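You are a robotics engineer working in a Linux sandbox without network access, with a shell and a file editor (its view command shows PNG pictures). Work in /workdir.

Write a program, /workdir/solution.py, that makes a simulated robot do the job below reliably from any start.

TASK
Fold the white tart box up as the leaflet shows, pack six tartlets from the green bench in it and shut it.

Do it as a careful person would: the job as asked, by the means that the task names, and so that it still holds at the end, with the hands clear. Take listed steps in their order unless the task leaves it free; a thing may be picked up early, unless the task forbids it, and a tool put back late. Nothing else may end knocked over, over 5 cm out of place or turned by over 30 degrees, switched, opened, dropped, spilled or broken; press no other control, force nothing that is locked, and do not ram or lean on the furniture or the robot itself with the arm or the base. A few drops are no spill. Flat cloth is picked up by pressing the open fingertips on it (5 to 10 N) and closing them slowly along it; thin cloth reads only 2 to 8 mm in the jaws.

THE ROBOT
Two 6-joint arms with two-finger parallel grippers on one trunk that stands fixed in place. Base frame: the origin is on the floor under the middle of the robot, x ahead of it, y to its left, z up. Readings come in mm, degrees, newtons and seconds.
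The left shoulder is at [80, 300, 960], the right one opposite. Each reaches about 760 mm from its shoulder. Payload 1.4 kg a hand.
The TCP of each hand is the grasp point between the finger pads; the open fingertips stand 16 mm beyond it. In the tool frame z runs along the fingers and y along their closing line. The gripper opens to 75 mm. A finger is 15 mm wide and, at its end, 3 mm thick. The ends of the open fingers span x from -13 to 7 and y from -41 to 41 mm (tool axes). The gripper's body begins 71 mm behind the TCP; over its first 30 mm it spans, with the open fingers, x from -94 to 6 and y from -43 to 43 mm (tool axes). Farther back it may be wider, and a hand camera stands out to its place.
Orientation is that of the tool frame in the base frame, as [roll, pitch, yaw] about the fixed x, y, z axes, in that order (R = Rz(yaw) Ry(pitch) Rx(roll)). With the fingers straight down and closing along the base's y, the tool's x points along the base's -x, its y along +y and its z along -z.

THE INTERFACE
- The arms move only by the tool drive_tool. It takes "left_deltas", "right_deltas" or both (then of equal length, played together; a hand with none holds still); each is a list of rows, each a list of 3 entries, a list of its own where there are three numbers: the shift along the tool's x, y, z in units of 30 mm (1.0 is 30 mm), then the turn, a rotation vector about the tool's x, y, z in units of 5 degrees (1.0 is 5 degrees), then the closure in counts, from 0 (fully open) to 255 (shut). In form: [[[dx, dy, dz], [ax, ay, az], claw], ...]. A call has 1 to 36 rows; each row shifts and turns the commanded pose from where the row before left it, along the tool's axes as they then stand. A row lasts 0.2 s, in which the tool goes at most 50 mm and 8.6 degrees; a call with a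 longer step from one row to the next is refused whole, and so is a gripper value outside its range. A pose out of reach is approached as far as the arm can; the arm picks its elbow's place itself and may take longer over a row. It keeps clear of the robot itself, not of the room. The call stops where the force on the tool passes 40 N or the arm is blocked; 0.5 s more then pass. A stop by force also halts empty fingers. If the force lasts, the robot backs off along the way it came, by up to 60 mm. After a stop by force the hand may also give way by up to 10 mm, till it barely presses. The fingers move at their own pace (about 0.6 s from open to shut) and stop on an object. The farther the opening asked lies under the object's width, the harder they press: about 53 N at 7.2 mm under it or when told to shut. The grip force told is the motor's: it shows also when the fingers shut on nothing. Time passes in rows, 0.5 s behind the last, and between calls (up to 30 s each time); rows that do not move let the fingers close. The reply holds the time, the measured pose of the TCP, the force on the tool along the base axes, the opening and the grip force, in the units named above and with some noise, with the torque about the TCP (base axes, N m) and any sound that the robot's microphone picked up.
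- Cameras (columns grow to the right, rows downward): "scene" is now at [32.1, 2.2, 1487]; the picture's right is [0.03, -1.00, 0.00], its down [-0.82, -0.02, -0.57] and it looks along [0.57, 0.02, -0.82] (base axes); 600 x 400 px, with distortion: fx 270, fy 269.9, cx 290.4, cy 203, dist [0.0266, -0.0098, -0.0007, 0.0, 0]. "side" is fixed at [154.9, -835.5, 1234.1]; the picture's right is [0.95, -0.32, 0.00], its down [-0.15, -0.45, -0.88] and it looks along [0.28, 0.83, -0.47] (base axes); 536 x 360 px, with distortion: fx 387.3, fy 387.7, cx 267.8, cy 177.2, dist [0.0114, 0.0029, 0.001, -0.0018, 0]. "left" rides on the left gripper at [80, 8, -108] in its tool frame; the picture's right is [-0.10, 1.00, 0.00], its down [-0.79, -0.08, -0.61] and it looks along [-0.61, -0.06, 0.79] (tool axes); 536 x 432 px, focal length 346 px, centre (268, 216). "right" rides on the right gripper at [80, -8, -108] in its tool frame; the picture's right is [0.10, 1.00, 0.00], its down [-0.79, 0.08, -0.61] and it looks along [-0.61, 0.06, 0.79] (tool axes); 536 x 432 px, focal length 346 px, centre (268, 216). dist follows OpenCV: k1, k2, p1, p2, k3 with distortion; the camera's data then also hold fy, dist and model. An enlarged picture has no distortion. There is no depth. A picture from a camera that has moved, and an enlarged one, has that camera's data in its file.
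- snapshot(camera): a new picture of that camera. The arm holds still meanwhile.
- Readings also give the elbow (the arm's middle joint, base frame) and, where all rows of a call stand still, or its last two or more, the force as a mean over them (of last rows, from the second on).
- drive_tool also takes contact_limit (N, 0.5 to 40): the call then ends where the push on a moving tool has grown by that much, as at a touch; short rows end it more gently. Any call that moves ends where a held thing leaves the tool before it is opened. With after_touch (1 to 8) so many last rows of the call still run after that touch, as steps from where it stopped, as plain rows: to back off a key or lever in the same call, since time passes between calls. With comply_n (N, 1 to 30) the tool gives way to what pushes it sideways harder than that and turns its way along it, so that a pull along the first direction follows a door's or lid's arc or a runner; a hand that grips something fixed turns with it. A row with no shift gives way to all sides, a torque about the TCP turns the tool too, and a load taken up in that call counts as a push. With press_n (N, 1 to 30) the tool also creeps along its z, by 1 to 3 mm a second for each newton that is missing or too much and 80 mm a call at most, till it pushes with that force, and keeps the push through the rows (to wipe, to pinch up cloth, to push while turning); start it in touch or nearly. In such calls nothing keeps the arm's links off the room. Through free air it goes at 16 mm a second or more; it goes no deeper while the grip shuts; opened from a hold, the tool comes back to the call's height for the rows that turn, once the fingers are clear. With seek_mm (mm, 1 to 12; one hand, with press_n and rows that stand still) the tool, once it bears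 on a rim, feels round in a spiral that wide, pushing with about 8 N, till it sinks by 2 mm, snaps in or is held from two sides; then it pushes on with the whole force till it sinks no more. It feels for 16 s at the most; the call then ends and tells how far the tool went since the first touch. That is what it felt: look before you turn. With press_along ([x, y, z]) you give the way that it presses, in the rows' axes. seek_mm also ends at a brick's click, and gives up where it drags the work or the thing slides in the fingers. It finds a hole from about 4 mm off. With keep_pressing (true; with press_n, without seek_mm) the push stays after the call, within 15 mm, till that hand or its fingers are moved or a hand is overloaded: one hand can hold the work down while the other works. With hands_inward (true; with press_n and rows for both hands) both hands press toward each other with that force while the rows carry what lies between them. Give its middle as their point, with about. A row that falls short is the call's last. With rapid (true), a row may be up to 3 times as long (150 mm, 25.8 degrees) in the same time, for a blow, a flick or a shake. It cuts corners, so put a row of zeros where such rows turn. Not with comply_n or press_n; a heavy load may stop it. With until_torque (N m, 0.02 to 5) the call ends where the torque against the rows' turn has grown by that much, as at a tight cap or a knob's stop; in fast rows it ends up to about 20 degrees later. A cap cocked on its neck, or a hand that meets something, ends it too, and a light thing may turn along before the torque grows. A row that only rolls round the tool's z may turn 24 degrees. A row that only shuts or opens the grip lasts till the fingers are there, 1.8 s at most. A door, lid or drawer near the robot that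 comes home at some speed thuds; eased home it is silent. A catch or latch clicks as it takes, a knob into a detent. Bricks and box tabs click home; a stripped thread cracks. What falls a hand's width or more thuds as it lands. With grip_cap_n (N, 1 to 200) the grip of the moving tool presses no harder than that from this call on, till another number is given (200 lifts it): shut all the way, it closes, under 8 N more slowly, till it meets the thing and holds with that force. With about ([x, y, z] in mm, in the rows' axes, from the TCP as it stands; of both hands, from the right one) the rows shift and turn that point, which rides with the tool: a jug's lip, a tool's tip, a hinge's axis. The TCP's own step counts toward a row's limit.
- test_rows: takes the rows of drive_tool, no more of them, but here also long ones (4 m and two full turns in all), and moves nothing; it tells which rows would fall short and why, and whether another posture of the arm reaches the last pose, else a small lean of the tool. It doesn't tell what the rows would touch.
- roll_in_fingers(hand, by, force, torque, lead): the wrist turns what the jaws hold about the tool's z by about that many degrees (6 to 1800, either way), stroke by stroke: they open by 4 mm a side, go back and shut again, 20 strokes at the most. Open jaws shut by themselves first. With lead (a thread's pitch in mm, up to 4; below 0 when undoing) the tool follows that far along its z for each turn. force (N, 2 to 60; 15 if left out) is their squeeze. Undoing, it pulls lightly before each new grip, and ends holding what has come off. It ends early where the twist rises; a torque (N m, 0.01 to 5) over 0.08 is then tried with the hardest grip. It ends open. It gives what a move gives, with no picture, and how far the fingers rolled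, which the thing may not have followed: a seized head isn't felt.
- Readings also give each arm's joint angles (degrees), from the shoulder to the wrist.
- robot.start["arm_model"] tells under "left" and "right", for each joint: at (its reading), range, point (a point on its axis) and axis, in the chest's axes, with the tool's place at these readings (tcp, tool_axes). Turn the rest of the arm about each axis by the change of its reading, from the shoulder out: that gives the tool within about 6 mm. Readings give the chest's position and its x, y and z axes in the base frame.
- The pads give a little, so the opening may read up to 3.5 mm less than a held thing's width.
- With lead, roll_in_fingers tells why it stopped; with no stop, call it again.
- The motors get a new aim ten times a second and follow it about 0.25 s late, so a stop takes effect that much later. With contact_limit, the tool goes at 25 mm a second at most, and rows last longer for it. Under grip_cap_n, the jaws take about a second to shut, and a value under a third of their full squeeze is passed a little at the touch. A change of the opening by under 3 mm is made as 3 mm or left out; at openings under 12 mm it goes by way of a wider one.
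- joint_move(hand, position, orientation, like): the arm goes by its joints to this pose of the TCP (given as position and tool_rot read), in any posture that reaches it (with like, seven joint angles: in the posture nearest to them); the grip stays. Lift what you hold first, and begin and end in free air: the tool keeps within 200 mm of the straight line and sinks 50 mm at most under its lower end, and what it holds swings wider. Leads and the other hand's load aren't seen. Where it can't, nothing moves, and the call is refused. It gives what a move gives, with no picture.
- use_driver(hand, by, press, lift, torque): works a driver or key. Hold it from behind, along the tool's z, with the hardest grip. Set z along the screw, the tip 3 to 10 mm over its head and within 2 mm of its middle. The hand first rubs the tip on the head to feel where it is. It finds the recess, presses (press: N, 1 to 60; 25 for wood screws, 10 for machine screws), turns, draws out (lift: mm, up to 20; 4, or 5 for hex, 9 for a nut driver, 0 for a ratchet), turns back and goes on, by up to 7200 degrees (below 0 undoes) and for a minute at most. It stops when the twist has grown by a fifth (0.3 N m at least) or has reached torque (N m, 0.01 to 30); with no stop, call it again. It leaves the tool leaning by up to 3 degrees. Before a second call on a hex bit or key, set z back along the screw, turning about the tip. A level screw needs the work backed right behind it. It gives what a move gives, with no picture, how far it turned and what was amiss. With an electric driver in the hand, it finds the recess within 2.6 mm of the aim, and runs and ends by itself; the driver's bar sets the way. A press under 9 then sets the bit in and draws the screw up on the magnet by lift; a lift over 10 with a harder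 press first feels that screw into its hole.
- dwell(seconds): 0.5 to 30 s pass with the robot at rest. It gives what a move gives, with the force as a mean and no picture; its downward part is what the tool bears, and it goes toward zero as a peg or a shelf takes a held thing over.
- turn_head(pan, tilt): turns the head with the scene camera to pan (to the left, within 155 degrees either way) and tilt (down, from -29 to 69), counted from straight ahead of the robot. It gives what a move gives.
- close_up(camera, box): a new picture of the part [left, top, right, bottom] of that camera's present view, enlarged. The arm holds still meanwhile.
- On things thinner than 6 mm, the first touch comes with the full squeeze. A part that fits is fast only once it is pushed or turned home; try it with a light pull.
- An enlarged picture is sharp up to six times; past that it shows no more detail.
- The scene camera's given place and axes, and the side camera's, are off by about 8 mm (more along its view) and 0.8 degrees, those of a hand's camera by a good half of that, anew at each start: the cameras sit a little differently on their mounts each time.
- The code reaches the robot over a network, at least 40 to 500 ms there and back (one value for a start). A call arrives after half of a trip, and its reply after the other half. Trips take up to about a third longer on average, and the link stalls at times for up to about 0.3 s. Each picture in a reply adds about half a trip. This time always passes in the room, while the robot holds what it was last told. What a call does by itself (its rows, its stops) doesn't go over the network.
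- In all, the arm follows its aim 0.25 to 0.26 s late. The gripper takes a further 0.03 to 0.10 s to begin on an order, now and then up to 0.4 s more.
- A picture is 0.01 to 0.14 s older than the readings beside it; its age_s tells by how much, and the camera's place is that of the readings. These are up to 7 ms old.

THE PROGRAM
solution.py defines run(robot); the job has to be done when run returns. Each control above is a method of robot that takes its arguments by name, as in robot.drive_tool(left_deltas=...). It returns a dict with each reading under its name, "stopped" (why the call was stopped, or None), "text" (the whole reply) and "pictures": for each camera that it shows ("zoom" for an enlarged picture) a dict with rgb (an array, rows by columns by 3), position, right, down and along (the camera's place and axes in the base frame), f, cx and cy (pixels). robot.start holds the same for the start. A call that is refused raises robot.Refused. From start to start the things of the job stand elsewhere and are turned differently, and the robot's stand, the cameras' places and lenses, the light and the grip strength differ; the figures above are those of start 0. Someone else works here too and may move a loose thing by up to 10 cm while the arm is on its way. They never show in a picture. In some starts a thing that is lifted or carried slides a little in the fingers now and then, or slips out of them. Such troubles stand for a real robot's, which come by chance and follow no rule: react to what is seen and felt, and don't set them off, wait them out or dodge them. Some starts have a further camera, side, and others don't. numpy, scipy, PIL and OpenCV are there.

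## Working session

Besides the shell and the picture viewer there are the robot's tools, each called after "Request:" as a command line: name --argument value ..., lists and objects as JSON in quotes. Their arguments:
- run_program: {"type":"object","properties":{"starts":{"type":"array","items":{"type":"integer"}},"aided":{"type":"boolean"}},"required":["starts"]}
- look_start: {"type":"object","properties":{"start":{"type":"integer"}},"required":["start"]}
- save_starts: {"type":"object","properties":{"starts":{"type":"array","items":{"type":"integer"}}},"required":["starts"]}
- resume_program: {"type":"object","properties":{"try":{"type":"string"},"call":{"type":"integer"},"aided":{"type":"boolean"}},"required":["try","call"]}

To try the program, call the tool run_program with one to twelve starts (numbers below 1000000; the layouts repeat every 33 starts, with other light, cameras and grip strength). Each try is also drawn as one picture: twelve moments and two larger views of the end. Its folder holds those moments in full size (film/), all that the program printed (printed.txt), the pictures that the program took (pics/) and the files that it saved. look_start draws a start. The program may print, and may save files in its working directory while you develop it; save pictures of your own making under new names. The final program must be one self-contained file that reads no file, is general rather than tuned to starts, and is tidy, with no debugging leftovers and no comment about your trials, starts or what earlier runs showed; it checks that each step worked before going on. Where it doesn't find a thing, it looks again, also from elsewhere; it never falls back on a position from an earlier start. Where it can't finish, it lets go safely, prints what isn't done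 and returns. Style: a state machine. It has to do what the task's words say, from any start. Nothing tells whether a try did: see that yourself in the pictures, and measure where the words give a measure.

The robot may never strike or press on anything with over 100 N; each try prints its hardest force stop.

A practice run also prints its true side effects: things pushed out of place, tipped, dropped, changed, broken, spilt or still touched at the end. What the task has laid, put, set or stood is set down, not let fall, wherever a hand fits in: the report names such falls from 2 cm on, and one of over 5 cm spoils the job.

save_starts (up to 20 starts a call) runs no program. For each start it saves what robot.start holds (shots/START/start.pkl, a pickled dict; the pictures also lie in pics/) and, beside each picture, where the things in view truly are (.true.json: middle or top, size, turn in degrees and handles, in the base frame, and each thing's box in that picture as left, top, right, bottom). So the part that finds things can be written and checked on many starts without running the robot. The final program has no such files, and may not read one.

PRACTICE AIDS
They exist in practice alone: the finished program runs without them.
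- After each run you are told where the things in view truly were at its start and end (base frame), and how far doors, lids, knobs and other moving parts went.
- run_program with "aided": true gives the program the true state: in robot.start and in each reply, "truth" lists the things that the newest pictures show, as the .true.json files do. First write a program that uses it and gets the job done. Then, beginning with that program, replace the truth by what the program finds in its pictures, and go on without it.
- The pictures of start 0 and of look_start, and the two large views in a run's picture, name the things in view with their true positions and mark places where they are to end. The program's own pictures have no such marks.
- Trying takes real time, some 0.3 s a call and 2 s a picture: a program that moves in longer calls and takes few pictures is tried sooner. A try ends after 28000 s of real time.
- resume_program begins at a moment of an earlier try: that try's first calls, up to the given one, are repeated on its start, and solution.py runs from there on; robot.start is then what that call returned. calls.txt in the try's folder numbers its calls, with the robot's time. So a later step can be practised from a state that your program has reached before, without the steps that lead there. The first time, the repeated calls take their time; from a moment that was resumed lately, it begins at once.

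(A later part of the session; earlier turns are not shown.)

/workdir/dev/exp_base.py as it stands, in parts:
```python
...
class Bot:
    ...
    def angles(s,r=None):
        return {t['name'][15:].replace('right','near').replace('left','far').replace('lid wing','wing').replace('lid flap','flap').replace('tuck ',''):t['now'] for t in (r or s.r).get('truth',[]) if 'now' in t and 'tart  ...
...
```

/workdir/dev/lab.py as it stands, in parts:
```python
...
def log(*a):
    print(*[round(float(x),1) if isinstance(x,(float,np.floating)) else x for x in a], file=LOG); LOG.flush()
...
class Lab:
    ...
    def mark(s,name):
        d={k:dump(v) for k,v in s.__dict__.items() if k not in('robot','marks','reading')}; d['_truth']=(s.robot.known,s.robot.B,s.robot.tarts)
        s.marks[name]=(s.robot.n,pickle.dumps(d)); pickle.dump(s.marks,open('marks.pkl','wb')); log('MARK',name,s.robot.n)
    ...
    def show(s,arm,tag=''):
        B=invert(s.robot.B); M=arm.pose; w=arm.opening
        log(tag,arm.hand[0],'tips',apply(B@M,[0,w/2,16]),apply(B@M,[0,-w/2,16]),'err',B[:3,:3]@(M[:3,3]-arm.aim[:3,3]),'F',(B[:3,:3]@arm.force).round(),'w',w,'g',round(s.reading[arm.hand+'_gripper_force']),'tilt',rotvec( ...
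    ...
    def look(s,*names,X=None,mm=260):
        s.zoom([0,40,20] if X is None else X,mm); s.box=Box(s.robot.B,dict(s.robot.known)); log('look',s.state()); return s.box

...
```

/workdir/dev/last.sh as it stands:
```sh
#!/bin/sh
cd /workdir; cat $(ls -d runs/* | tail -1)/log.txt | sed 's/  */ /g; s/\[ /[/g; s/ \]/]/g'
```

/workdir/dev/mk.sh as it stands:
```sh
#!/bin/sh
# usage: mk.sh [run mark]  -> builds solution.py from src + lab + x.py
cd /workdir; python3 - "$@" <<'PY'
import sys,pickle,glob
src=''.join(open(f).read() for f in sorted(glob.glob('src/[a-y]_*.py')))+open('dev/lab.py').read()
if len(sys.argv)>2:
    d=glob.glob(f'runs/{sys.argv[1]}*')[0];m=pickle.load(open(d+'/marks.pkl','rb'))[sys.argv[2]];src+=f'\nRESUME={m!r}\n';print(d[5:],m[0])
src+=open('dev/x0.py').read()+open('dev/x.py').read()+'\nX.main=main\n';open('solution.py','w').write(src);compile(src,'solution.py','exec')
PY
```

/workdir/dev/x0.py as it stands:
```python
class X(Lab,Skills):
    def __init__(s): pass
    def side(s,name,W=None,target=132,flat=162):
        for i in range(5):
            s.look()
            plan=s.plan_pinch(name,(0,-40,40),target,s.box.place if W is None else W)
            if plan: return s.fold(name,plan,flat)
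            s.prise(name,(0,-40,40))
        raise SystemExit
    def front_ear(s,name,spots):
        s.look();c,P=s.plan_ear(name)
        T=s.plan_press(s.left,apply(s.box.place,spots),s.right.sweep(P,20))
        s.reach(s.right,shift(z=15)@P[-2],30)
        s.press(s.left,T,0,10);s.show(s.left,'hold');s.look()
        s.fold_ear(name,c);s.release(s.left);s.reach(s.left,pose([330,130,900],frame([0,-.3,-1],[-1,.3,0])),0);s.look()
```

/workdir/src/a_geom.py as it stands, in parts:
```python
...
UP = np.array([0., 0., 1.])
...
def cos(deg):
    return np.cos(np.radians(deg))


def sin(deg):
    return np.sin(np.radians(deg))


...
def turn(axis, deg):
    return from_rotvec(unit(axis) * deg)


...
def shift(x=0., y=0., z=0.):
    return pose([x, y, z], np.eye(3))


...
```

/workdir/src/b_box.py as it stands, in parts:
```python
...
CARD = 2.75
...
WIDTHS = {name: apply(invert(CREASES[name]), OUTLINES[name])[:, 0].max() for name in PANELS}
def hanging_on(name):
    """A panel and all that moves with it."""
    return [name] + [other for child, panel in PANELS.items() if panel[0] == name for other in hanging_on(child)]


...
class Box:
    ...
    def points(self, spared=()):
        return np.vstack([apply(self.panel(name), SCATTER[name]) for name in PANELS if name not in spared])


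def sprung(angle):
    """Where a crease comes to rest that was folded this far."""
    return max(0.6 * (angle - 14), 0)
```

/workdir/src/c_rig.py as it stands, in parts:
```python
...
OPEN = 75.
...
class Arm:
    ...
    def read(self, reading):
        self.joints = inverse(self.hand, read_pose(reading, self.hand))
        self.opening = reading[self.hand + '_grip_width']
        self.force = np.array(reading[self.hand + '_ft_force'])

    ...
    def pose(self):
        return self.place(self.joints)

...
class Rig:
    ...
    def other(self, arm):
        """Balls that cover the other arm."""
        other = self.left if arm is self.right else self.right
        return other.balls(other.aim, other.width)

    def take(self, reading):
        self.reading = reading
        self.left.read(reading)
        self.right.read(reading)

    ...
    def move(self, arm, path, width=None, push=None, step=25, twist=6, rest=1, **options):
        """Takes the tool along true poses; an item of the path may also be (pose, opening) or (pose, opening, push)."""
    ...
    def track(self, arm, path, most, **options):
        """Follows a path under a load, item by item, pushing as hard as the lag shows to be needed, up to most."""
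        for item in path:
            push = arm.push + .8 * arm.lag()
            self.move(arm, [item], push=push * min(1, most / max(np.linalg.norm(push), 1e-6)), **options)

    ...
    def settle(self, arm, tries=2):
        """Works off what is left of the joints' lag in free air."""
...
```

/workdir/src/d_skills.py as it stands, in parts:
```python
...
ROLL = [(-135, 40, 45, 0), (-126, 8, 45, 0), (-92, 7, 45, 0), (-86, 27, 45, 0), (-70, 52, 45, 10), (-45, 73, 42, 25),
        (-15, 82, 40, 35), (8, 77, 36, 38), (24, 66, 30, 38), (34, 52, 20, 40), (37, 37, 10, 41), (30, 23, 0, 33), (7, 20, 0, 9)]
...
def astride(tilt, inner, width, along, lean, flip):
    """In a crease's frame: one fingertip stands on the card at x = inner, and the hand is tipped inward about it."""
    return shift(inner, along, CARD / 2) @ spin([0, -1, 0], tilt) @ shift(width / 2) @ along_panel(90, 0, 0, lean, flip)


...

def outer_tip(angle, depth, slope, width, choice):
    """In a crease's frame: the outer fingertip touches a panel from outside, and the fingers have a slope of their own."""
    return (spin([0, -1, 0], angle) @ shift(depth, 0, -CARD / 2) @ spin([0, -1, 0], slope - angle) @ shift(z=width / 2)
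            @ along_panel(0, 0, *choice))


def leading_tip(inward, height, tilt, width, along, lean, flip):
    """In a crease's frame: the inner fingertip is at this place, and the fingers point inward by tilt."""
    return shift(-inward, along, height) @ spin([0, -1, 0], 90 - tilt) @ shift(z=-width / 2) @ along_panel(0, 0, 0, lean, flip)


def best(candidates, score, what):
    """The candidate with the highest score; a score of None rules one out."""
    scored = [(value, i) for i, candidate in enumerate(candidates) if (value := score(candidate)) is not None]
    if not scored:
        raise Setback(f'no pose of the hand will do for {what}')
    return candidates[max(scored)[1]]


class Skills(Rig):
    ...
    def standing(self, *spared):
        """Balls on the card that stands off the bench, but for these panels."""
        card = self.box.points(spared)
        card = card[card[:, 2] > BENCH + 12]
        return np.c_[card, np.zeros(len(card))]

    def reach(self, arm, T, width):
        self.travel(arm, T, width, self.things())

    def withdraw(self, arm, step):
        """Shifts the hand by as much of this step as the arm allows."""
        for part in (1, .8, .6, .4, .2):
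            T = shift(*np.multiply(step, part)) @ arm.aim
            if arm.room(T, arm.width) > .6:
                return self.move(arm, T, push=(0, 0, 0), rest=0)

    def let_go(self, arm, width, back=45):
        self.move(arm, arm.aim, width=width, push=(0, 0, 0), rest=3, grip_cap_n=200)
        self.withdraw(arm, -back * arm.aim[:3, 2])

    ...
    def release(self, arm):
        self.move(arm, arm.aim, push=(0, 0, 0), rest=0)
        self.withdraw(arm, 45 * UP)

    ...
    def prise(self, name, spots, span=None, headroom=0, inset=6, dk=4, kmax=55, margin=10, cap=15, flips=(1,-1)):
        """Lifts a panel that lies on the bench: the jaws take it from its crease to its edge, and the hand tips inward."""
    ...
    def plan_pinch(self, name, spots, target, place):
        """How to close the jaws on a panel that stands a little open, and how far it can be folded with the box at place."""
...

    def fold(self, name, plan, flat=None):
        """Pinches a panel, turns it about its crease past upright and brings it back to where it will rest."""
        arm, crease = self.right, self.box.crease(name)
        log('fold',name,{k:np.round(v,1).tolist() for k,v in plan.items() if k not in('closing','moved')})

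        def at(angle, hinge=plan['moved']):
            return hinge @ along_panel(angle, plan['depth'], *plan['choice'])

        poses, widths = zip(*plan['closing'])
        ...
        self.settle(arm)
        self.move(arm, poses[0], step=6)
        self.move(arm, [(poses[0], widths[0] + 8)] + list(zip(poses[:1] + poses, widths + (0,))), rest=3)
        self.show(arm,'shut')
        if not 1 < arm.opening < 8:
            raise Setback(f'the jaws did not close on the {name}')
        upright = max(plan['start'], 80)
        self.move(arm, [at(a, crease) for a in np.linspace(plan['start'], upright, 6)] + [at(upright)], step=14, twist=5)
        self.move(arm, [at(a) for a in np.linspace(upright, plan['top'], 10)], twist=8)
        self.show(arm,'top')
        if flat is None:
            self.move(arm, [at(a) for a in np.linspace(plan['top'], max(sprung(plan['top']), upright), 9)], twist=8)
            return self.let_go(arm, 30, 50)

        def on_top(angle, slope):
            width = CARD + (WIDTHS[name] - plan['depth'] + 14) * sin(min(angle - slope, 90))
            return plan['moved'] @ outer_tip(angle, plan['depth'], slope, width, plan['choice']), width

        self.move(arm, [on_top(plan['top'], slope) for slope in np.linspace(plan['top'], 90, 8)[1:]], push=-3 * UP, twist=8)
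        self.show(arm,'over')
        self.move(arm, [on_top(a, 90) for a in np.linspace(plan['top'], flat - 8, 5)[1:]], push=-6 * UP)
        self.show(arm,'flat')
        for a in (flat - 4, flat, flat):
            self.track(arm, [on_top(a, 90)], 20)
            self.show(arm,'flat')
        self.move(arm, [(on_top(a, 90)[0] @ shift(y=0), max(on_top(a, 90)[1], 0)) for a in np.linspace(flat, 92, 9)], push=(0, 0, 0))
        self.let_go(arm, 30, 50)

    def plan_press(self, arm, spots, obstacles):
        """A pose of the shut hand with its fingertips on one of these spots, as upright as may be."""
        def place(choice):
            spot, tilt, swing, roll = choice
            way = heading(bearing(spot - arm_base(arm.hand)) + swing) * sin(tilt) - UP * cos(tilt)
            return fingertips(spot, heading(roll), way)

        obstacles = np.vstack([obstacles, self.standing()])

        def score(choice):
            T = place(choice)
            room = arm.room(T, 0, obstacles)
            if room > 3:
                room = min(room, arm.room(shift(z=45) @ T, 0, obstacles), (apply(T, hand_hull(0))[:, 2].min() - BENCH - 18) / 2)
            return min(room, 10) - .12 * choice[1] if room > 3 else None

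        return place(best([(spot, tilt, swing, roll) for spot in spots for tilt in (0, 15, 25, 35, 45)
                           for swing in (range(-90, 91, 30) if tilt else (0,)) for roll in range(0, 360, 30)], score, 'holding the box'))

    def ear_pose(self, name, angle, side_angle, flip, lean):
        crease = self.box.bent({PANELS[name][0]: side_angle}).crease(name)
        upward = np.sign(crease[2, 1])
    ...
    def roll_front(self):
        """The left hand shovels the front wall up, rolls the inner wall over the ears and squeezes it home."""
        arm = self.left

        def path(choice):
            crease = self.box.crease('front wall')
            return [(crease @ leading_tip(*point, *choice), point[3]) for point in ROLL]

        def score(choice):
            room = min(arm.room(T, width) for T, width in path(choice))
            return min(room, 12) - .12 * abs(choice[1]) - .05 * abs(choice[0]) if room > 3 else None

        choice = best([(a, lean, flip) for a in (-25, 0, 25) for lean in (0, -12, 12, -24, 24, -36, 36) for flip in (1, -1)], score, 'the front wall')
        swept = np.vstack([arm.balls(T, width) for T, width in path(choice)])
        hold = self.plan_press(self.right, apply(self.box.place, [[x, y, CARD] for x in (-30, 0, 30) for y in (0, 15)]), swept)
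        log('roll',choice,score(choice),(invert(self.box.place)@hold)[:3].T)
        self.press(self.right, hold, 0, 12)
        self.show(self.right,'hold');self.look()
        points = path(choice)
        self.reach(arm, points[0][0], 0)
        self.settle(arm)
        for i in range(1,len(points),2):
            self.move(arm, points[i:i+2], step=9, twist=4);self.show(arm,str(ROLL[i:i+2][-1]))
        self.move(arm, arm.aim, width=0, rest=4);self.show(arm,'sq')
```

```bash
cd /workdir && dev/last.sh
```

```text
look box[371. -226.] y180 t0 ns=72 fs=70
fold near side {'start': 72.3, 'top': 132, 'depth': 22.6, 'choice': [0, 0, 1]}
shut r tips [110.6 -0.8 23.5] [108.5 -0.8 24.2] err [-0.8 -0.7 1.] F [1. -3. 4.] w 2.2 g 53 tilt [-0.3 -0.1 0.1] box[371. -226.] y180 t0 ns=72 fs=70
top r tips [89.6 -0.7 21.3] [87.9 -0.7 19.8] err [-3.4 -1.6 2.5] F [7. 0. 4.] w 2.2 g 53 tilt [-0.2 1. -0.2] box[376. -229.] y180 t0 ns=130 fs=70
 ~moved [19. -1.] drive_tool ['side:869', 'fold:698']
over r tips [117.6 0.3 15.9] [87.6 -0.2 15.3] err [4.6 -1.5 -3.5] F [-5. -1. -2.] w 30.0 g 0 tilt [-0.6 -1.3 -0.1] box[395. -230.] y179 t0 ns=74 fs=70
flat r tips [117. 3. 6.5] [80. 1.8 5.5] err [6.7 0.3 -6.5] F [7. 1. 3.] w 37.0 g 0 tilt [-0.4 -1.5 -0.2] box[399. -231.] y178 t0 ns=73 fs=70
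flat r tips [117.1 1.5 8.4] [77.1 0.2 8.] err [1.8 -1.3 -2.9] F [6. 1. 0.] w 40.0 g 0 tilt [-0.4 -0.5 -0.1] box[404. -231.] y178 t0 ns=73 fs=70
flat r tips [116.9 2.8 9.8] [76.9 0.8 9.9] err [-1. -2.2 0.1] F [6. 1. 2.] w 40.0 g 0 tilt [-0.5 0.1 -0.1] box[408. -231.] y177 t0 ns=73 fs=70
flat r tips [115.9 3.8 10.] [76. 1.7 10.2] err [-2. -1.3 0.5] F [6. 1. 2.] w 40.0 g 0 tilt [-0.1 0.2 0.] box[408. -231.] y177 t0 ns=73 fs=70
 ~moved [-28. 4.] drive_tool ['side:869', 'fold:705']
look box[381. -227.] y180 t0 ns=73 fs=70
MARK near 78
look box[381. -227.] y180 t0 ns=73 fs=70
fold far side {'start': 81.7, 'top': 132, 'depth': 22.6, 'choice': [0, 0, 1]}
shut r tips [-110.7 -1.7 23.1] [-108.5 -1.7 23.5] err [-0.9 -1.5 -0.4] F [-13. -1. 0.] w 2.2 g 53 tilt [-0.8 -0. 0.2] box[379. -227.] y180 t0 ns=73 fs=81
 ~moved [-10. -1.] drive_tool ['side:869', 'fold:687']
top r tips [-93.2 -2.6 17.8] [-91.5 -2.6 16.3] err [-0.1 -1.9 -1.] F [-3. 1. 5.] w 2.2 g 53 tilt [-0.5 -0.6 0.] box[368. -229.] y179 t0 ns=73 fs=131
 ~moved [-29. -1.] drive_tool ['side:869', 'fold:698']
over r tips [-120.7 1.3 13.1] [-91.5 1.2 13.3] err [1.4 1. -5.9] F [9. -0. 2.] w 29.2 g 1 tilt [0.8 -0.4 -0.3] box[339. -230.] y180 t0 ns=73 fs=72
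 ~moved [-11. -1.] drive_tool ['side:869', 'fold:700']
flat r tips [-119.8 1.5 1.3] [-80.9 1.4 2.5] err [7.6 2.2 -10.6] F [-8. -1. -2.] w 38.9 g 0 tilt [0.9 -1.9 -0.2] box[328. -231.] y180 t0 ns=73 fs=72
flat r tips [-121.8 1.1 5.9] [-82.9 0.9 6.7] err [4.5 1.8 -4.8] F [-8. -2. -3.] w 38.9 g 0 tilt [0.8 -1.2 -0.3] box[328. -231.] y180 t0 ns=73 fs=72
flat r tips [-126.6 -0.7 7.5] [-84.8 -0.9 7.4] err [0.3 0.1 -2.2] F [-9. -1. -3.] w 41.8 g 0 tilt [0.3 0. -0.3] box[328. -231.] y180 t0 ns=73 fs=72
flat r tips [-127.7 -1.2 9.1] [-85.9 -1.4 8.8] err [-0.7 -0.4 -0.7] F [-7. -1. -3.] w 41.8 g 0 tilt [0.3 0.3 -0.2] box[328. -231.] y180 t0 ns=73 fs=72
 ~moved [34. 2.] drive_tool ['side:869', 'fold:705']
look box[362. -229.] y180 t0 ns=73 fs=71
MARK far 96
```

```bash
cd /workdir && python3 - <<'E'
p='src/d_skills.py';s=open(p).read()
a=s.index("        if flat is None:");b=s.index("    def plan_press(")
s=s[:a]+'''        self.move(arm, [at(a) for a in np.linspace(plan['top'], max(sprung(plan['top']), upright), 9)], twist=8)
        self.let_go(arm, 30, 50)

    def overfold(self, name, spots, target):
        """Lays a standing panel almost flat: one fingertip holds the card down behind it while the tipped jaws close."""
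        arm, crease, angle, span = self.right, self.box.crease(name), self.box.angles[name], WIDTHS[name]
        obstacles = np.vstack([self.other(arm), self.standing(*hanging_on(name))])
        inset = min(span - 2, OPEN - 9 - span * cos(angle))
        wide = min(inset + span * cos(angle) + 16, OPEN)

        def stroke(choice):
            tilt, *grip = choice
            last = (CARD / 2 + inset * sin(target) + cos(target) * (CARD / 2 + 3 * sin(tilt))) / sin(target - tilt)
            steps = zip(np.r_[np.linspace(0, tilt, 7), np.full(7, tilt)], np.r_[np.linspace(wide, inset + 8, 7), np.linspace(inset + 8, last, 8)[1:]])
            return [(crease @ astride(k, -inset, width, *grip), width) for k, width in steps]

        def score(choice):
            steps = stroke(choice)
            room = min(arm.room(T, width, obstacles) for T, width in (steps[0], steps[6], steps[-1], (steps[0][0] @ shift(z=-span - 25), wide)))
            return min(room, 10) - .2 * abs(choice[0] - 30) - .2 * abs(choice[2]) - .02 * abs(choice[1]) if room > 3 else None

        choice = best([(tilt, a, lean, flip) for tilt in (30, 22) for a in spots for lean in (0, -15, 15) for flip in (1, -1)],
                      score, 'pressing the ' + name)
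        steps = [(shift(z=-2) @ T, width) for T, width in stroke(choice)]
        log('overfold',name,choice,inset,steps[-1][1])
        T = steps[0][0]
        self.reach(arm, T @ shift(z=-span - 30), wide)
        self.move(arm, T @ shift(z=-span - 12))
        self.settle(arm)
        self.move(arm, [T @ shift(z=-8), T, (T, None, -14 * UP)], step=8)
        self.show(arm,'down')
        self.move(arm, steps, rest=3)
        self.show(arm,'flat')
        self.move(arm, steps[::-1], rest=0)
        self.move(arm, arm.aim, push=(0, 0, 0), rest=0)
        self.withdraw(arm, -(span + 25) * T[:3, 2])

'''+s[b:]
s=s.replace("def fold(self, name, plan, flat=None):","def fold(self, name, plan):")
a=s.index("def outer_tip(");b=s.index("def leading_tip(")
s=s[:a]+s[b:]
open(p,'w').write(s)
p='dev/x0.py';s=open(p).read()
s=s.replace("target=132,flat=162):","target=135):").replace("s.fold(name,plan,flat)","s.fold(name,plan)")
open(p,'w').write(s)
E
cat > dev/x.py <<'E'
def main(s):
    s.look();s.overfold('near side',(0,-30,30),162);s.look();s.mark('near')
    s.overfold('far side',(0,-30,30),162);s.look();s.mark('far')
E
dev/mk.sh 045 far
```

```text
045_start0 60
```

Request:
resume_program --try "045_start0" --call 60 --aided true

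```text
start 0: the program ran to its end; ended at 179 s after 21 calls; force stops 0; side effects: none; picture: runs/048_start0/film.png
truly, at the start (base frame, mm): white tart box middle [441.0, -94.0, 751.0], turned 165.0 degrees; tartlet middle [388.0, 171.0, 760.0], turned -89.0 degrees; white tart box inside top [441.0, -96.0, 753.0], turned 165.0 degrees; tartlet middle [389.0, 295.0, 760.0], turned -41.0 degrees; tartlet middle [580.0, 150.0, 760.0], turned 87.0 degrees; tartlet middle [463.0, 152.0, 760.0], turned -25.0 degrees; tartlet middle [619.0, 256.0, 760.0], turned 123.0 degrees; tartlet middle [482.0, 294.0, 760.0], turned 22.0 degrees; white tart box right side middle [317.0, -60.0, 751.0], turned to 0.0 degrees (shut 90.0, open 0.0); white tart box right back ear middle [290.0, -160.0, 751.0], turned to 0.0 degrees (shut 90.0, open 0.0); white tart box right front ear middle [345.0, 41.0, 751.0], turned to -0.0 degrees (shut 90.0, open 0.0); white tart box back wall middle [414.0, -194.0, 751.0], turned to -0.0 degrees (shut 90.0, open 0.0); white tart box right lid wing middle [273.0, -261.0, 751.0], turned to 0.0 degrees (shut 90.0, open 0.0); white tart box front wall middle [468.0, 6.0, 751.0], turned to -0.0 degrees (shut 90.0, open 0.0); white tart box wall top middle [476.0, 33.0, 751.0], turned to -0.0 degrees (shut 90.0, open 0.0); white tart box inner wall middle [483.0, 59.0, 751.0], turned to -0.0 degrees (shut 90.0, open 0.0)
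truly, at the end (base frame, mm): white tart box middle [346.0, -229.0, 751.0], turned -177.0 degrees; tartlet middle [388.0, 171.0, 760.0], turned -89.0 degrees; white tart box inside top [346.0, -231.0, 753.0], turned -177.0 degrees; tartlet middle [389.0, 295.0, 760.0], turned -41.0 degrees; tartlet middle [580.0, 150.0, 760.0], turned 87.0 degrees; tartlet middle [463.0, 152.0, 760.0], turned -25.0 degrees; tartlet middle [619.0, 256.0, 760.0], turned 123.0 degrees; tartlet middle [482.0, 294.0, 760.0], turned 22.0 degrees; white tart box left side middle [457.0, -224.0, 775.0], turned to 72.1 degrees (shut 90.0, open 0.0); white tart box left front ear middle [453.0, -119.0, 775.0], turned to -1.3 degrees (shut 90.0, open 0.0); white tart box left back ear middle [463.0, -327.0, 775.0], turned to -1.3 degrees (shut 90.0, open 0.0); white tart box front wall middle [341.0, -126.0, 752.0], turned to 0.0 degrees (shut 90.0, open 0.0); white tart box back wall middle [351.0, -333.0, 752.0], turned to 0.0 degrees (shut 90.0, open 0.0); white tart box wall top middle [340.0, -98.0, 752.0], turned to -0.0 degrees (shut 90.0, open 0.0); white tart box inner wall middle [338.0, -71.0, 752.0], turned to -0.0 degrees (shut 90.0, open 0.0); white tart box left lid wing middle [474.0, -429.0, 752.0], turned to 0.0 degrees (shut 90.0, open 0.0)
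truly, parts that move: white tart box right side turns from 90 (shut) to 0 (open) degrees: 0 at the start, 0 to 135.3 on the way, 75.6 at the end; white tart box right back ear turns from 90 (shut) to 0 (open) degrees: 0 at the start, -2 to 0 on the way, -1.3 at the end; white tart box right front ear turns from 90 (shut) to 0 (open) degrees: -0 at the start, -2 to -0 on the way, -1.3 at the end; white tart box back wall turns from 90 (shut) to 0 (open) degrees: -0 at the start, -0.3 to -0 on the way, 0 at the end; white tart box right lid wing turns from 90 (shut) to 0 (open) degrees: 0 at the start, 0 to 0 on the way, 0 at the end; white tart box front wall turns from 90 (shut) to 0 (open) degrees: -0 at the start, -0 to 0.1 on the way, 0 at the end; white tart box wall top turns from 90 (shut) to 0 (open) degrees: -0 at the start, -0 to -0 on the way, -0 at the end; white tart box inner wall turns from 90 (shut) to 0 (open) degrees: -0 at the start, -0 to -0 on the way, -0 at the end
```

```bash
cd /workdir && dev/last.sh
```

```text
look box[371. -226.] y180 t0 ns=72 fs=70
overfold near side (30, 0, 0, -1) 46.6 17.5
down r tips [60.1 0.6 0.] [134.8 0.3 0.5] err [1.9 0.2 -0.5] F [1. 1. 20.] w 74.7 g 0 tilt [0.8 -0.4 -0.3] box[372. -226.] y180 t0 ns=72 fs=70
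flat r tips [74.5 1. 1.5] [89.4 1. 11.4] err [16.6 0.9 0.7] F [9. -1. 14.] w 17.8 g 3 tilt [0.3 -3.7 0.3] box[371. -226.] y180 t9 ns=135 nbe=-2 nfe=-2 fs=70
look box[374. -226.] y180 t0 ns=76 fs=70
MARK near 71
overfold far side (30, 0, 0, -1) 46.6 17.5
down r tips [-53.7 -2. -0.6] [-128.1 -2.5 -1.7] err [3.3 -2.2 -1.9] F [0. 2. 19.] w 74.4 g 0 tilt [-0.2 -0.8 0.4] box[374. -226.] y180 t0 ns=76 fs=70
 ~moved [-25. -4.] drive_tool ['overfold:715']
flat r tips [-80.7 -3.4 1.] [-96.8 -2.7 10.1] err [0.7 -1.9 0.5] F [-6. 0. 9.] w 18.5 g 3 tilt [-0.9 -0.4 0.1] box[349. -230.] y182 t0 ns=76 fs=124
look box[346. -229.] y183 t0 ns=76 fs=72
MARK far 81
```

```bash
cd /workdir && python3 - <<'E'
p='src/d_skills.py';s=open(p).read()
a=s.index("        def stroke(choice):");b=s.index("        steps = [(shift(z=-2)")
s=s[:a]+'''        def stroke(choice):
            tilt, *grip = choice
            angles = np.r_[np.linspace(0, tilt, 10), np.full(5, tilt)]
            edge = np.r_[np.linspace(angle, 90 + tilt, 10), np.linspace(90 + tilt, target, 6)[1:]]
            widths = [CARD / 2 + inset * cos(k) + span * cos(a - k) if a <= 90 + k else
                      (CARD / 2 + inset * sin(a) + cos(a) * (CARD / 2 + 3 * sin(k))) / sin(a - k) for k, a in zip(angles, edge)]
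            return [(crease @ astride(k, -inset, width, *grip), width) for k, width in zip(np.r_[0, angles], [wide] + widths)]

        def score(choice):
            steps = stroke(choice)
            room = min(arm.room(T, width, obstacles) for T, width in (steps[0], steps[10], steps[-1], (steps[0][0] @ shift(z=-span - 25), wide)))
            return min(room, 8) + .5 * choice[0] - .2 * abs(choice[2]) - .02 * abs(choice[1]) if room > 3 else None

        choice = best([(tilt, a, lean, flip) for tilt in (48, 42, 36, 30) for a in spots for lean in (0, -15, 15) for flip in (1, -1)],
                      score, 'pressing the ' + name)
'''+s[b:]
s=s.replace('''(T, None, -14 * UP)], step=8)
        self.show(arm,'down')
        self.move(arm, steps, rest=3)
        self.show(arm,'flat')''','''(T, None, -17 * UP)], step=8)
        self.show(arm,'down')
        for part in steps[:6],steps[6:11],steps[11:]:
            self.move(arm, part, rest=2)
            self.show(arm,'flat')''')
open(p,'w').write(s)
E
cat > dev/x.py <<'E'
def main(s):
    s.look();s.overfold('far side',(0,-30,30),162);s.look()
    s.side('near side',pose([410,-230,750],turn(UP,180)));s.look()
    s.overfold('near side',(0,-30,30),162);s.look();s.mark('far')
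E
dev/mk.sh 045 far
```

```text
045_start0 60
```

Request:
resume_program --try "045_start0" --call 60 --aided true

```text
start 0: the program ran to its end; ended at 212 s after 37 calls; force stops 0; side effects: none; picture: runs/049_start0/film.png
truly, at the start (base frame, mm): white tart box middle [441.0, -94.0, 751.0], turned 165.0 degrees; tartlet middle [388.0, 171.0, 760.0], turned -89.0 degrees; white tart box inside top [441.0, -96.0, 753.0], turned 165.0 degrees; tartlet middle [389.0, 295.0, 760.0], turned -41.0 degrees; tartlet middle [580.0, 150.0, 760.0], turned 87.0 degrees; tartlet middle [463.0, 152.0, 760.0], turned -25.0 degrees; tartlet middle [619.0, 256.0, 760.0], turned 123.0 degrees; tartlet middle [482.0, 294.0, 760.0], turned 22.0 degrees; white tart box right side middle [317.0, -60.0, 751.0], turned to 0.0 degrees (shut 90.0, open 0.0); white tart box right back ear middle [290.0, -160.0, 751.0], turned to 0.0 degrees (shut 90.0, open 0.0); white tart box right front ear middle [345.0, 41.0, 751.0], turned to -0.0 degrees (shut 90.0, open 0.0); white tart box back wall middle [414.0, -194.0, 751.0], turned to -0.0 degrees (shut 90.0, open 0.0); white tart box right lid wing middle [273.0, -261.0, 751.0], turned to 0.0 degrees (shut 90.0, open 0.0); white tart box front wall middle [468.0, 6.0, 751.0], turned to -0.0 degrees (shut 90.0, open 0.0); white tart box wall top middle [476.0, 33.0, 751.0], turned to -0.0 degrees (shut 90.0, open 0.0); white tart box inner wall middle [483.0, 59.0, 751.0], turned to -0.0 degrees (shut 90.0, open 0.0)
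truly, at the end (base frame, mm): white tart box middle [411.0, -230.0, 752.0], turned 180.0 degrees; tartlet middle [388.0, 171.0, 760.0], turned -89.0 degrees; white tart box inside top [411.0, -232.0, 753.0], turned 180.0 degrees; tartlet middle [389.0, 295.0, 760.0], turned -41.0 degrees; tartlet middle [580.0, 150.0, 760.0], turned 87.0 degrees; tartlet middle [463.0, 152.0, 760.0], turned -25.0 degrees; tartlet middle [619.0, 256.0, 760.0], turned 123.0 degrees; tartlet middle [482.0, 294.0, 760.0], turned 22.0 degrees; white tart box right side middle [302.0, -230.0, 776.0], turned to 77.7 degrees (shut 90.0, open 0.0); white tart box right front ear middle [302.0, -125.0, 775.0], turned to -0.7 degrees (shut 90.0, open 0.0); white tart box right back ear middle [301.0, -333.0, 775.0], turned to -0.7 degrees (shut 90.0, open 0.0); white tart box front wall middle [411.0, -127.0, 752.0], turned to 0.1 degrees (shut 90.0, open 0.0); white tart box back wall middle [411.0, -334.0, 752.0], turned to 0.0 degrees (shut 90.0, open 0.0); white tart box wall top middle [411.0, -99.0, 752.0], turned to -0.0 degrees (shut 90.0, open 0.0); white tart box inner wall middle [412.0, -71.0, 752.0], turned to -0.0 degrees (shut 90.0, open 0.0); white tart box left side middle [519.0, -231.0, 776.0], turned to 81.5 degrees (shut 90.0, open 0.0)
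truly, parts that move: white tart box right side turns from 90 (shut) to 0 (open) degrees: 0 at the start, 0 to 137.1 on the way, 77.7 at the end; white tart box right back ear turns from 90 (shut) to 0 (open) degrees: 0 at the start, -5.3 to 0 on the way, -0.7 at the end; white tart box right front ear turns from 90 (shut) to 0 (open) degrees: -0 at the start, -5.3 to -0 on the way, -0.7 at the end; white tart box back wall turns from 90 (shut) to 0 (open) degrees: -0 at the start, -0.3 to 0.1 on the way, 0 at the end; white tart box right lid wing turns from 90 (shut) to 0 (open) degrees: 0 at the start, 0 to 0 on the way, 0 at the end; white tart box front wall turns from 90 (shut) to 0 (open) degrees: -0 at the start, -0 to 0.1 on the way, 0.1 at the end; white tart box wall top turns from 90 (shut) to 0 (open) degrees: -0 at the start, -0 to -0 on the way, -0 at the end; white tart box inner wall turns from 90 (shut) to 0 (open) degrees: -0 at the start, -0 to -0 on the way, -0 at the end
```

```bash
cd /workdir && dev/last.sh
```

```text
look box[371. -226.] y180 t0 ns=72 fs=70
overfold far side (48, 0, 0, -1) 46.6 13.5
down r tips [-54.1 -2.3 -1.2] [-128.8 -2.2 -2.] err [2.8 -2.2 -2.3] F [-4. -1. 21.] w 74.7 g 0 tilt [-0.1 -0.6 -0.1] box[371. -226.] y180 t0 ns=72 fs=70
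flat r tips [-51.7 -1.9 -0.6] [-102. -2.3 17.8] err [4.9 -2. -1.9] F [-6. -0. 13.] w 53.6 g 0 tilt [-0.3 -1.3 0.5] box[371. -226.] y180 t0 ns=72 fs=102
flat r tips [-50.5 0.2 -3.1] [-72.5 -0.2 20.4] err [6.1 -0.2 -3.9] F [2. -1. 24.] w 32.2 g 0 tilt [1. -1.2 -0.2] box[371. -226.] y180 t0 ns=72 fs=138 fbe=-7 ffe=-7
flat r tips [-63.6 -1.7 4.4] [-72.9 -1.6 15.4] err [-6.5 -1.8 3.7] F [-4. -1. 18.] w 14.4 g 6 tilt [-0.1 1.8 -0.6] box[371. -226.] y180 t0 ns=72 fs=144 fbe=-16 ffe=-16
look box[370. -226.] y180 t0 ns=72 fs=82 fbe=-4 ffe=-4
look box[370. -226.] y180 t0 ns=72 fs=82 fbe=-4 ffe=-4
fold near side {'start': 72.2, 'top': 135, 'depth': 22.6, 'choice': [40, 0, 1]}
shut r tips [110.8 39.5 22.] [108.7 39.5 22.7] err [-0.7 -0.4 -0.6] F [2. -3. 5.] w 2.2 g 53 tilt [-0.2 0.1 0.2] box[370. -226.] y180 t0 ns=73 fs=82 fbe=-4 ffe=-4
 ~moved [41. -4.] drive_tool ['side:885', 'fold:681']
top r tips [89. 40.3 20.] [87.5 40.3 18.5] err [-3.1 0.3 2.1] F [7. -1. 4.] w 2.2 g 53 tilt [-0.1 1. -0.1] box[414. -230.] y180 t0 ns=133 fs=82 fbe=-4 ffe=-4
look box[410. -231.] y180 t0 ns=74 fs=82 fbe=-4 ffe=-4
overfold near side (36, 0, 0, -1) 46.6 15.8
down r tips [61. 1.9 -0.5] [135.4 1.7 0.4] err [3.6 1.7 -0.8] F [3. 1. 22.] w 74.4 g 0 tilt [0.4 -0.7 -0.2] box[410. -231.] y180 t0 ns=74 fs=82 fbe=-4 ffe=-4
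flat r tips [60.5 1.8 0.3] [113. 1.9 16.1] err [3.9 1.7 0.] F [7. -0. 18.] w 54.8 g 0 tilt [0.5 -0.8 0.2] box[410. -231.] y180 t0 ns=89 fs=82 fbe=-4 ffe=-4
flat r tips [60.4 1.5 0.6] [91.3 1.4 23.6] err [3. 1.3 -0.2] F [8. -0. 18.] w 38.5 g 0 tilt [0.4 -0.6 0.2] box[410. -231.] y180 t0 ns=120 fs=82 fbe=-4 ffe=-4
flat r tips [77.9 2. 1.3] [89. 2.1 11.] err [19. 1.9 -0.1] F [11. -0. 17.] w 14.8 g 5 tilt [0.4 -5.1 0.4] box[410. -231.] y180 t0 ns=137 nbe=-5 nfe=-5 fs=82 fbe=-4 ffe=-4
look box[411. -230.] y180 t0 ns=78 fs=82 fbe=-4 ffe=-4
MARK far 97
```

```bash
cd /workdir && python3 - <<'E'
p='src/d_skills.py';s=open(p).read()
s=s.replace("""        self.show(arm,'top')
        self.move(arm, [at(a) for a in np.linspace(plan['top'], max(""","""        self.show(arm,'top')
        if plan.get('dwell'): self.take(self.robot.dwell(seconds=plan['dwell']));self.show(arm,'top')
        for i in range(plan.get('cycles',0)):
            self.move(arm,[at(a) for a in np.r_[np.linspace(plan['top'],70,9),np.linspace(70,plan['top'],9)]],twist=8.2,rest=2);self.show(arm,'cyc')
        self.move(arm, [at(a) for a in np.linspace(plan['top'], max(""")
open(p,'w').write(s)
E
cat > dev/x.py <<'E'
def main(s):
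    s.watch=('far side','far front ear')
    for top,kw in((130,{}),(130,dict(dwell=15)),(130,dict(cycles=3)),(146,{}),(154,{})):
        s.look();plan=s.plan_pinch('far side',(0,),top,s.box.place);plan.update(kw);s.fold('far side',plan)
    s.look()
E
dev/mk.sh 045 far
```

```text
045_start0 60
```

Request:
resume_program --try "045_start0" --call 60 --aided true

```text
start 0: the program ran to its end; ended at 282 s after 64 calls; force stops 0; side effects: none; picture: runs/050_start0/film.png
truly, at the start (base frame, mm): white tart box middle [441.0, -94.0, 751.0], turned 165.0 degrees; tartlet middle [388.0, 171.0, 760.0], turned -89.0 degrees; white tart box inside top [441.0, -96.0, 753.0], turned 165.0 degrees; tartlet middle [389.0, 295.0, 760.0], turned -41.0 degrees; tartlet middle [580.0, 150.0, 760.0], turned 87.0 degrees; tartlet middle [463.0, 152.0, 760.0], turned -25.0 degrees; tartlet middle [619.0, 256.0, 760.0], turned 123.0 degrees; tartlet middle [482.0, 294.0, 760.0], turned 22.0 degrees; white tart box right side middle [317.0, -60.0, 751.0], turned to 0.0 degrees (shut 90.0, open 0.0); white tart box right back ear middle [290.0, -160.0, 751.0], turned to 0.0 degrees (shut 90.0, open 0.0); white tart box right front ear middle [345.0, 41.0, 751.0], turned to -0.0 degrees (shut 90.0, open 0.0); white tart box back wall middle [414.0, -194.0, 751.0], turned to -0.0 degrees (shut 90.0, open 0.0); white tart box right lid wing middle [273.0, -261.0, 751.0], turned to 0.0 degrees (shut 90.0, open 0.0); white tart box front wall middle [468.0, 6.0, 751.0], turned to -0.0 degrees (shut 90.0, open 0.0); white tart box wall top middle [476.0, 33.0, 751.0], turned to -0.0 degrees (shut 90.0, open 0.0); white tart box inner wall middle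 [483.0, 59.0, 751.0], turned to -0.0 degrees (shut 90.0, open 0.0)
truly, at the end (base frame, mm): white tart box middle [379.0, -214.0, 752.0], turned -180.0 degrees; tartlet middle [388.0, 171.0, 760.0], turned -89.0 degrees; white tart box inside top [379.0, -215.0, 753.0], turned -180.0 degrees; tartlet middle [389.0, 295.0, 760.0], turned -41.0 degrees; tartlet middle [580.0, 150.0, 760.0], turned 87.0 degrees; tartlet middle [463.0, 152.0, 760.0], turned -25.0 degrees; tartlet middle [619.0, 256.0, 760.0], turned 123.0 degrees; tartlet middle [482.0, 294.0, 760.0], turned 22.0 degrees; white tart box left side middle [486.0, -214.0, 776.0], turned to 82.9 degrees (shut 90.0, open 0.0); white tart box left front ear middle [490.0, -109.0, 775.0], turned to -7.2 degrees (shut 90.0, open 0.0); white tart box left back ear middle [490.0, -317.0, 775.0], turned to -7.3 degrees (shut 90.0, open 0.0); white tart box front wall middle [379.0, -110.0, 752.0], turned to 0.0 degrees (shut 90.0, open 0.0); white tart box back wall middle [379.0, -318.0, 752.0], turned to -0.0 degrees (shut 90.0, open 0.0); white tart box wall top middle [379.0, -82.0, 752.0], turned to 0.0 degrees (shut 90.0, open 0.0); white tart box inner wall middle [379.0, -55.0, 752.0], turned to 0.0 degrees (shut 90.0, open 0.0); white tart box left lid wing middle [498.0, -419.0, 752.0], turned to 0.1 degrees (shut 90.0, open 0.0)
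truly, parts that move: white tart box right side turns from 90 (shut) to 0 (open) degrees: 0 at the start, 0 to 72 on the way, 71.1 at the end; white tart box right back ear turns from 90 (shut) to 0 (open) degrees: 0 at the start, 0 to 0 on the way, 0 at the end; white tart box right front ear turns from 90 (shut) to 0 (open) degrees: -0 at the start, -0 to -0 on the way, -0 at the end; white tart box back wall turns from 90 (shut) to 0 (open) degrees: -0 at the start, -0.3 to 0.3 on the way, -0 at the end; white tart box right lid wing turns from 90 (shut) to 0 (open) degrees: 0 at the start, 0 to 0 on the way, 0 at the end; white tart box front wall turns from 90 (shut) to 0 (open) degrees: -0 at the start, -0 to 0.1 on the way, 0 at the end; white tart box wall top turns from 90 (shut) to 0 (open) degrees: -0 at the start, -0 to -0 on the way, 0 at the end; white tart box inner wall turns from 90 (shut) to 0 (open) degrees: -0 at the start, -0 to -0 on the way, 0 at the end
```

```bash
cd /workdir && dev/last.sh | grep -v shut
```

```text
look box[371. -226.] y180 t0 fs=70
fold far side {'start': 82.3, 'top': 130, 'depth': 22.6, 'choice': [0, 0, 1]}
top r tips [-92.4 -0.5 18.9] [-90.7 -0.5 17.5] err [-0.7 -0.5 -0.5] F [-1. 1. 7.] w 2.2 g 53 tilt [-0.1 -0.2 -0.3] box[369. -226.] y180 t0 fs=129
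look box[371. -223.] y180 t0 fs=72
fold far side {'start': 83.5, 'top': 130, 'depth': 22.6, 'choice': [0, 0, 1], 'dwell': 15}
top r tips [-93.5 0. 19.2] [-91.8 0. 17.8] err [2.1 -2. 0.] F [-2. 2. 6.] w 2.2 g 53 tilt [-0.1 -1. -0.1] box[365. -221.] y180 t0 fs=128
top r tips [-92.7 -0.1 19.2] [-91. -0.1 17.8] err [2. -2.1 -0.1] F [-1. 2. 6.] w 2.2 g 53 tilt [-0.1 -0.4 -0.2] box[366. -221.] y180 t0 fs=129
look box[369. -220.] y180 t0 fs=74
fold far side {'start': 85.8, 'top': 130, 'depth': 22.6, 'choice': [0, 0, 1], 'cycles': 3}
top r tips [-91.3 -0.6 20.2] [-89.6 -0.6 18.8] err [2.4 -3.6 1.] F [-1. 0. 5.] w 2.2 g 53 tilt [-0.1 -0.7 -0.] box[365. -217.] y180 t0 fs=129
cyc r tips [-91.1 -1.2 20.5] [-89.4 -1.2 19.1] err [-1.3 -1.7 1.1] F [-1. 1. 6.] w 2.2 g 53 tilt [-0.2 0.2 -0.5] box[369. -218.] y179 t0 fs=130
cyc r tips [-91. -2.1 21.3] [-89.3 -2. 19.9] err [-1.2 -2.5 2.] F [-2. 1. 6.] w 2.2 g 53 tilt [-0.2 -0.3 -0.4] box[369. -218.] y179 t0 fs=129
cyc r tips [-90.1 -0.3 21.4] [-88.5 -0.3 19.9] err [-2.2 -2.3 1.9] F [0. 2. 7.] w 2.2 g 53 tilt [-0.2 0.6 -0.3] box[371. -218.] y180 t0 fs=130
look box[374. -217.] y180 t0 fs=74
fold far side {'start': 86.3, 'top': 146, 'depth': 22.6, 'choice': [0, 0, 1]}
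top r tips [-89.5 -0.1 17.7] [-87.8 -0.1 15.2] err [-2.9 -1. 2.4] F [-2. 1. 9.] w 3.0 g 53 tilt [-0. 0.3 0.2] box[373. -216.] y180 t0 fs=142 ffe=-8
look box[375. -214.] y180 t0 fs=79
fold far side {'start': 79.1, 'top': 154, 'depth': 22.6, 'choice': [0, 0, -1]}
top r tips [-85. -1.4 15.1] [-87.2 -1.4 19.8] err [-0.8 -2.4 6.] F [-1. -1. 10.] w 5.2 g 53 tilt [0. 0.7 -0.] box[373. -213.] y180 t0 fs=145 ffe=-14
look box[379. -214.] y180 t0 fs=83 ffe=-7
```

```bash
cd /workdir
python3 - <<'E'
p='src/d_skills.py';s=open(p).read()
a=s.index("        if plan.get('dwell')");b=s.index("        self.move(arm, [at(a) for a in np.linspace(plan['top'], max(")
s=s[:a]+s[b:]
s=s.replace("self.move(arm, [at(a) for a in np.linspace(upright, plan['top'], 10)], twist=8)","self.move(arm, [at(a) for a in np.linspace(upright, plan['top'], 10)], twist=8, rest=10)")
a=s.index("        for i in range(1,len(points),2):")
s=s[:a]+'''        self.move(arm, points[1:3], step=9)
        for i in range(3,len(points)):
            self.track(arm, points[i:i+1], 12, step=9, twist=4);self.show(arm,str(ROLL[i])+str(arm.push))
        self.track(arm, [(arm.aim, 0)], 12, rest=4);self.show(arm,'sq')
'''
open(p,'w').write(s)
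E
cat > dev/x.py <<'E'
def main(s):
    s.watch=('near side','far side','near front ear','far front ear','front wall','wall top','inner wall')
    W=pose([372,-215,750],turn(UP,180))
    s.side('near side',W,140);s.side('far side',W,151);s.look();s.mark('far')
    s.front_ear('far front ear',[[35,-150,CARD],[0,-150,CARD],[-30,-150,CARD]]);s.mark('ear1')
    s.front_ear('near front ear',[[-60,-150,CARD],[-30,-155,CARD],[0,-155,CARD]]);s.mark('ear2')
    for i in range(3):
        s.look()
        if s.box.angles['wall top']+s.box.angles['inner wall']>14: break
        s.prise('wall top',(-25,0,25),span=52,inset=2)
    s.look();s.mark('pre')
    s.roll_front();s.look();s.mark('squeezed')
    s.let_go(s.left,30);s.release(s.right);s.look();s.mark('rolled')
E
dev/mk.sh 045 far
```

```text
045_start0 60
```

Request:
resume_program --try "045_start0" --call 60 --aided true

```text
start 0: the program ran to its end; ended at 340 s after 109 calls; force stops 0; side effects: tart box inner is still touched; picture: runs/051_start0/film.png
truly, at the start (base frame, mm): white tart box middle [441.0, -94.0, 751.0], turned 165.0 degrees; tartlet middle [388.0, 171.0, 760.0], turned -89.0 degrees; white tart box inside top [441.0, -96.0, 753.0], turned 165.0 degrees; tartlet middle [389.0, 295.0, 760.0], turned -41.0 degrees; tartlet middle [580.0, 150.0, 760.0], turned 87.0 degrees; tartlet middle [463.0, 152.0, 760.0], turned -25.0 degrees; tartlet middle [619.0, 256.0, 760.0], turned 123.0 degrees; tartlet middle [482.0, 294.0, 760.0], turned 22.0 degrees; white tart box right side middle [317.0, -60.0, 751.0], turned to 0.0 degrees (shut 90.0, open 0.0); white tart box right back ear middle [290.0, -160.0, 751.0], turned to 0.0 degrees (shut 90.0, open 0.0); white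 tart box right front ear middle [345.0, 41.0, 751.0], turned to -0.0 degrees (shut 90.0, open 0.0); white tart box back wall middle [414.0, -194.0, 751.0], turned to -0.0 degrees (shut 90.0, open 0.0); white tart box right lid wing middle [273.0, -261.0, 751.0], turned to 0.0 degrees (shut 90.0, open 0.0); white tart box front wall middle [468.0, 6.0, 751.0], turned to -0.0 degrees (shut 90.0, open 0.0); white tart box wall top middle [476.0, 33.0, 751.0], turned to -0.0 degrees (shut 90.0, open 0.0); white tart box inner wall middle [483.0, 59.0, 751.0], turned to -0.0 degrees (shut 90.0, open 0.0)
truly, at the end (base frame, mm): white tart box middle [370.0, -222.0, 752.0], turned 179.0 degrees; tartlet middle [388.0, 171.0, 760.0], turned -89.0 degrees; white tart box inside top [370.0, -224.0, 753.0], turned 179.0 degrees; tartlet middle [389.0, 295.0, 760.0], turned -41.0 degrees; tartlet middle [580.0, 150.0, 760.0], turned 87.0 degrees; tartlet middle [463.0, 152.0, 760.0], turned -25.0 degrees; tartlet middle [619.0, 256.0, 760.0], turned 123.0 degrees; tartlet middle [482.0, 294.0, 760.0], turned 22.0 degrees; white tart box inner wall middle [371.0, -119.0, 828.0], turned to 2.8 degrees (shut 90.0, open 0.0); white tart box wall top middle [371.0, -126.0, 801.0], turned to 1.6 degrees (shut 90.0, open 0.0); white tart box front wall middle [371.0, -135.0, 775.0], turned to 71.2 degrees (shut 90.0, open 0.0); white tart box right front ear middle [281.0, -143.0, 787.0], turned to 85.3 degrees (shut 90.0, open 0.0); white tart box back wall middle [369.0, -326.0, 751.0], turned to -0.0 degrees (shut 90.0, open 0.0); white tart box left side middle [484.0, -223.0, 774.0], turned to 65.3 degrees (shut 90.0, open 0.0); white tart box right side middle [255.0, -221.0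, 773.0], turned to 62.7 degrees (shut 90.0, open 0.0); white tart box left front ear middle [459.0, -145.0, 786.0], turned to 85.0 degrees (shut 90.0, open 0.0)
truly, parts that move: white tart box right side turns from 90 (shut) to 0 (open) degrees: 0 at the start, 0 to 137.7 on the way, 62.7 at the end; white tart box right back ear turns from 90 (shut) to 0 (open) degrees: 0 at the start, -4.5 to 0 on the way, -1 at the end; white tart box right front ear turns from 90 (shut) to 0 (open) degrees: -0 at the start, -4.4 to 150.4 on the way, 85.3 at the end; white tart box back wall turns from 90 (shut) to 0 (open) degrees: -0 at the start, -0.9 to -0 on the way, -0 at the end; white tart box right lid wing turns from 90 (shut) to 0 (open) degrees: 0 at the start, 0 to 0 on the way, 0 at the end; white tart box front wall turns from 90 (shut) to 0 (open) degrees: -0 at the start, -0.2 to 108.3 on the way, 71.2 at the end; white tart box wall top turns from 90 (shut) to 0 (open) degrees: -0 at the start, -4.9 to 10.2 on the way, 1.6 at the end; white tart box inner wall turns from 90 (shut) to 0 (open) degrees: -0 at the start, -16.5 to 51.9 on the way, 2.8 at the end
```

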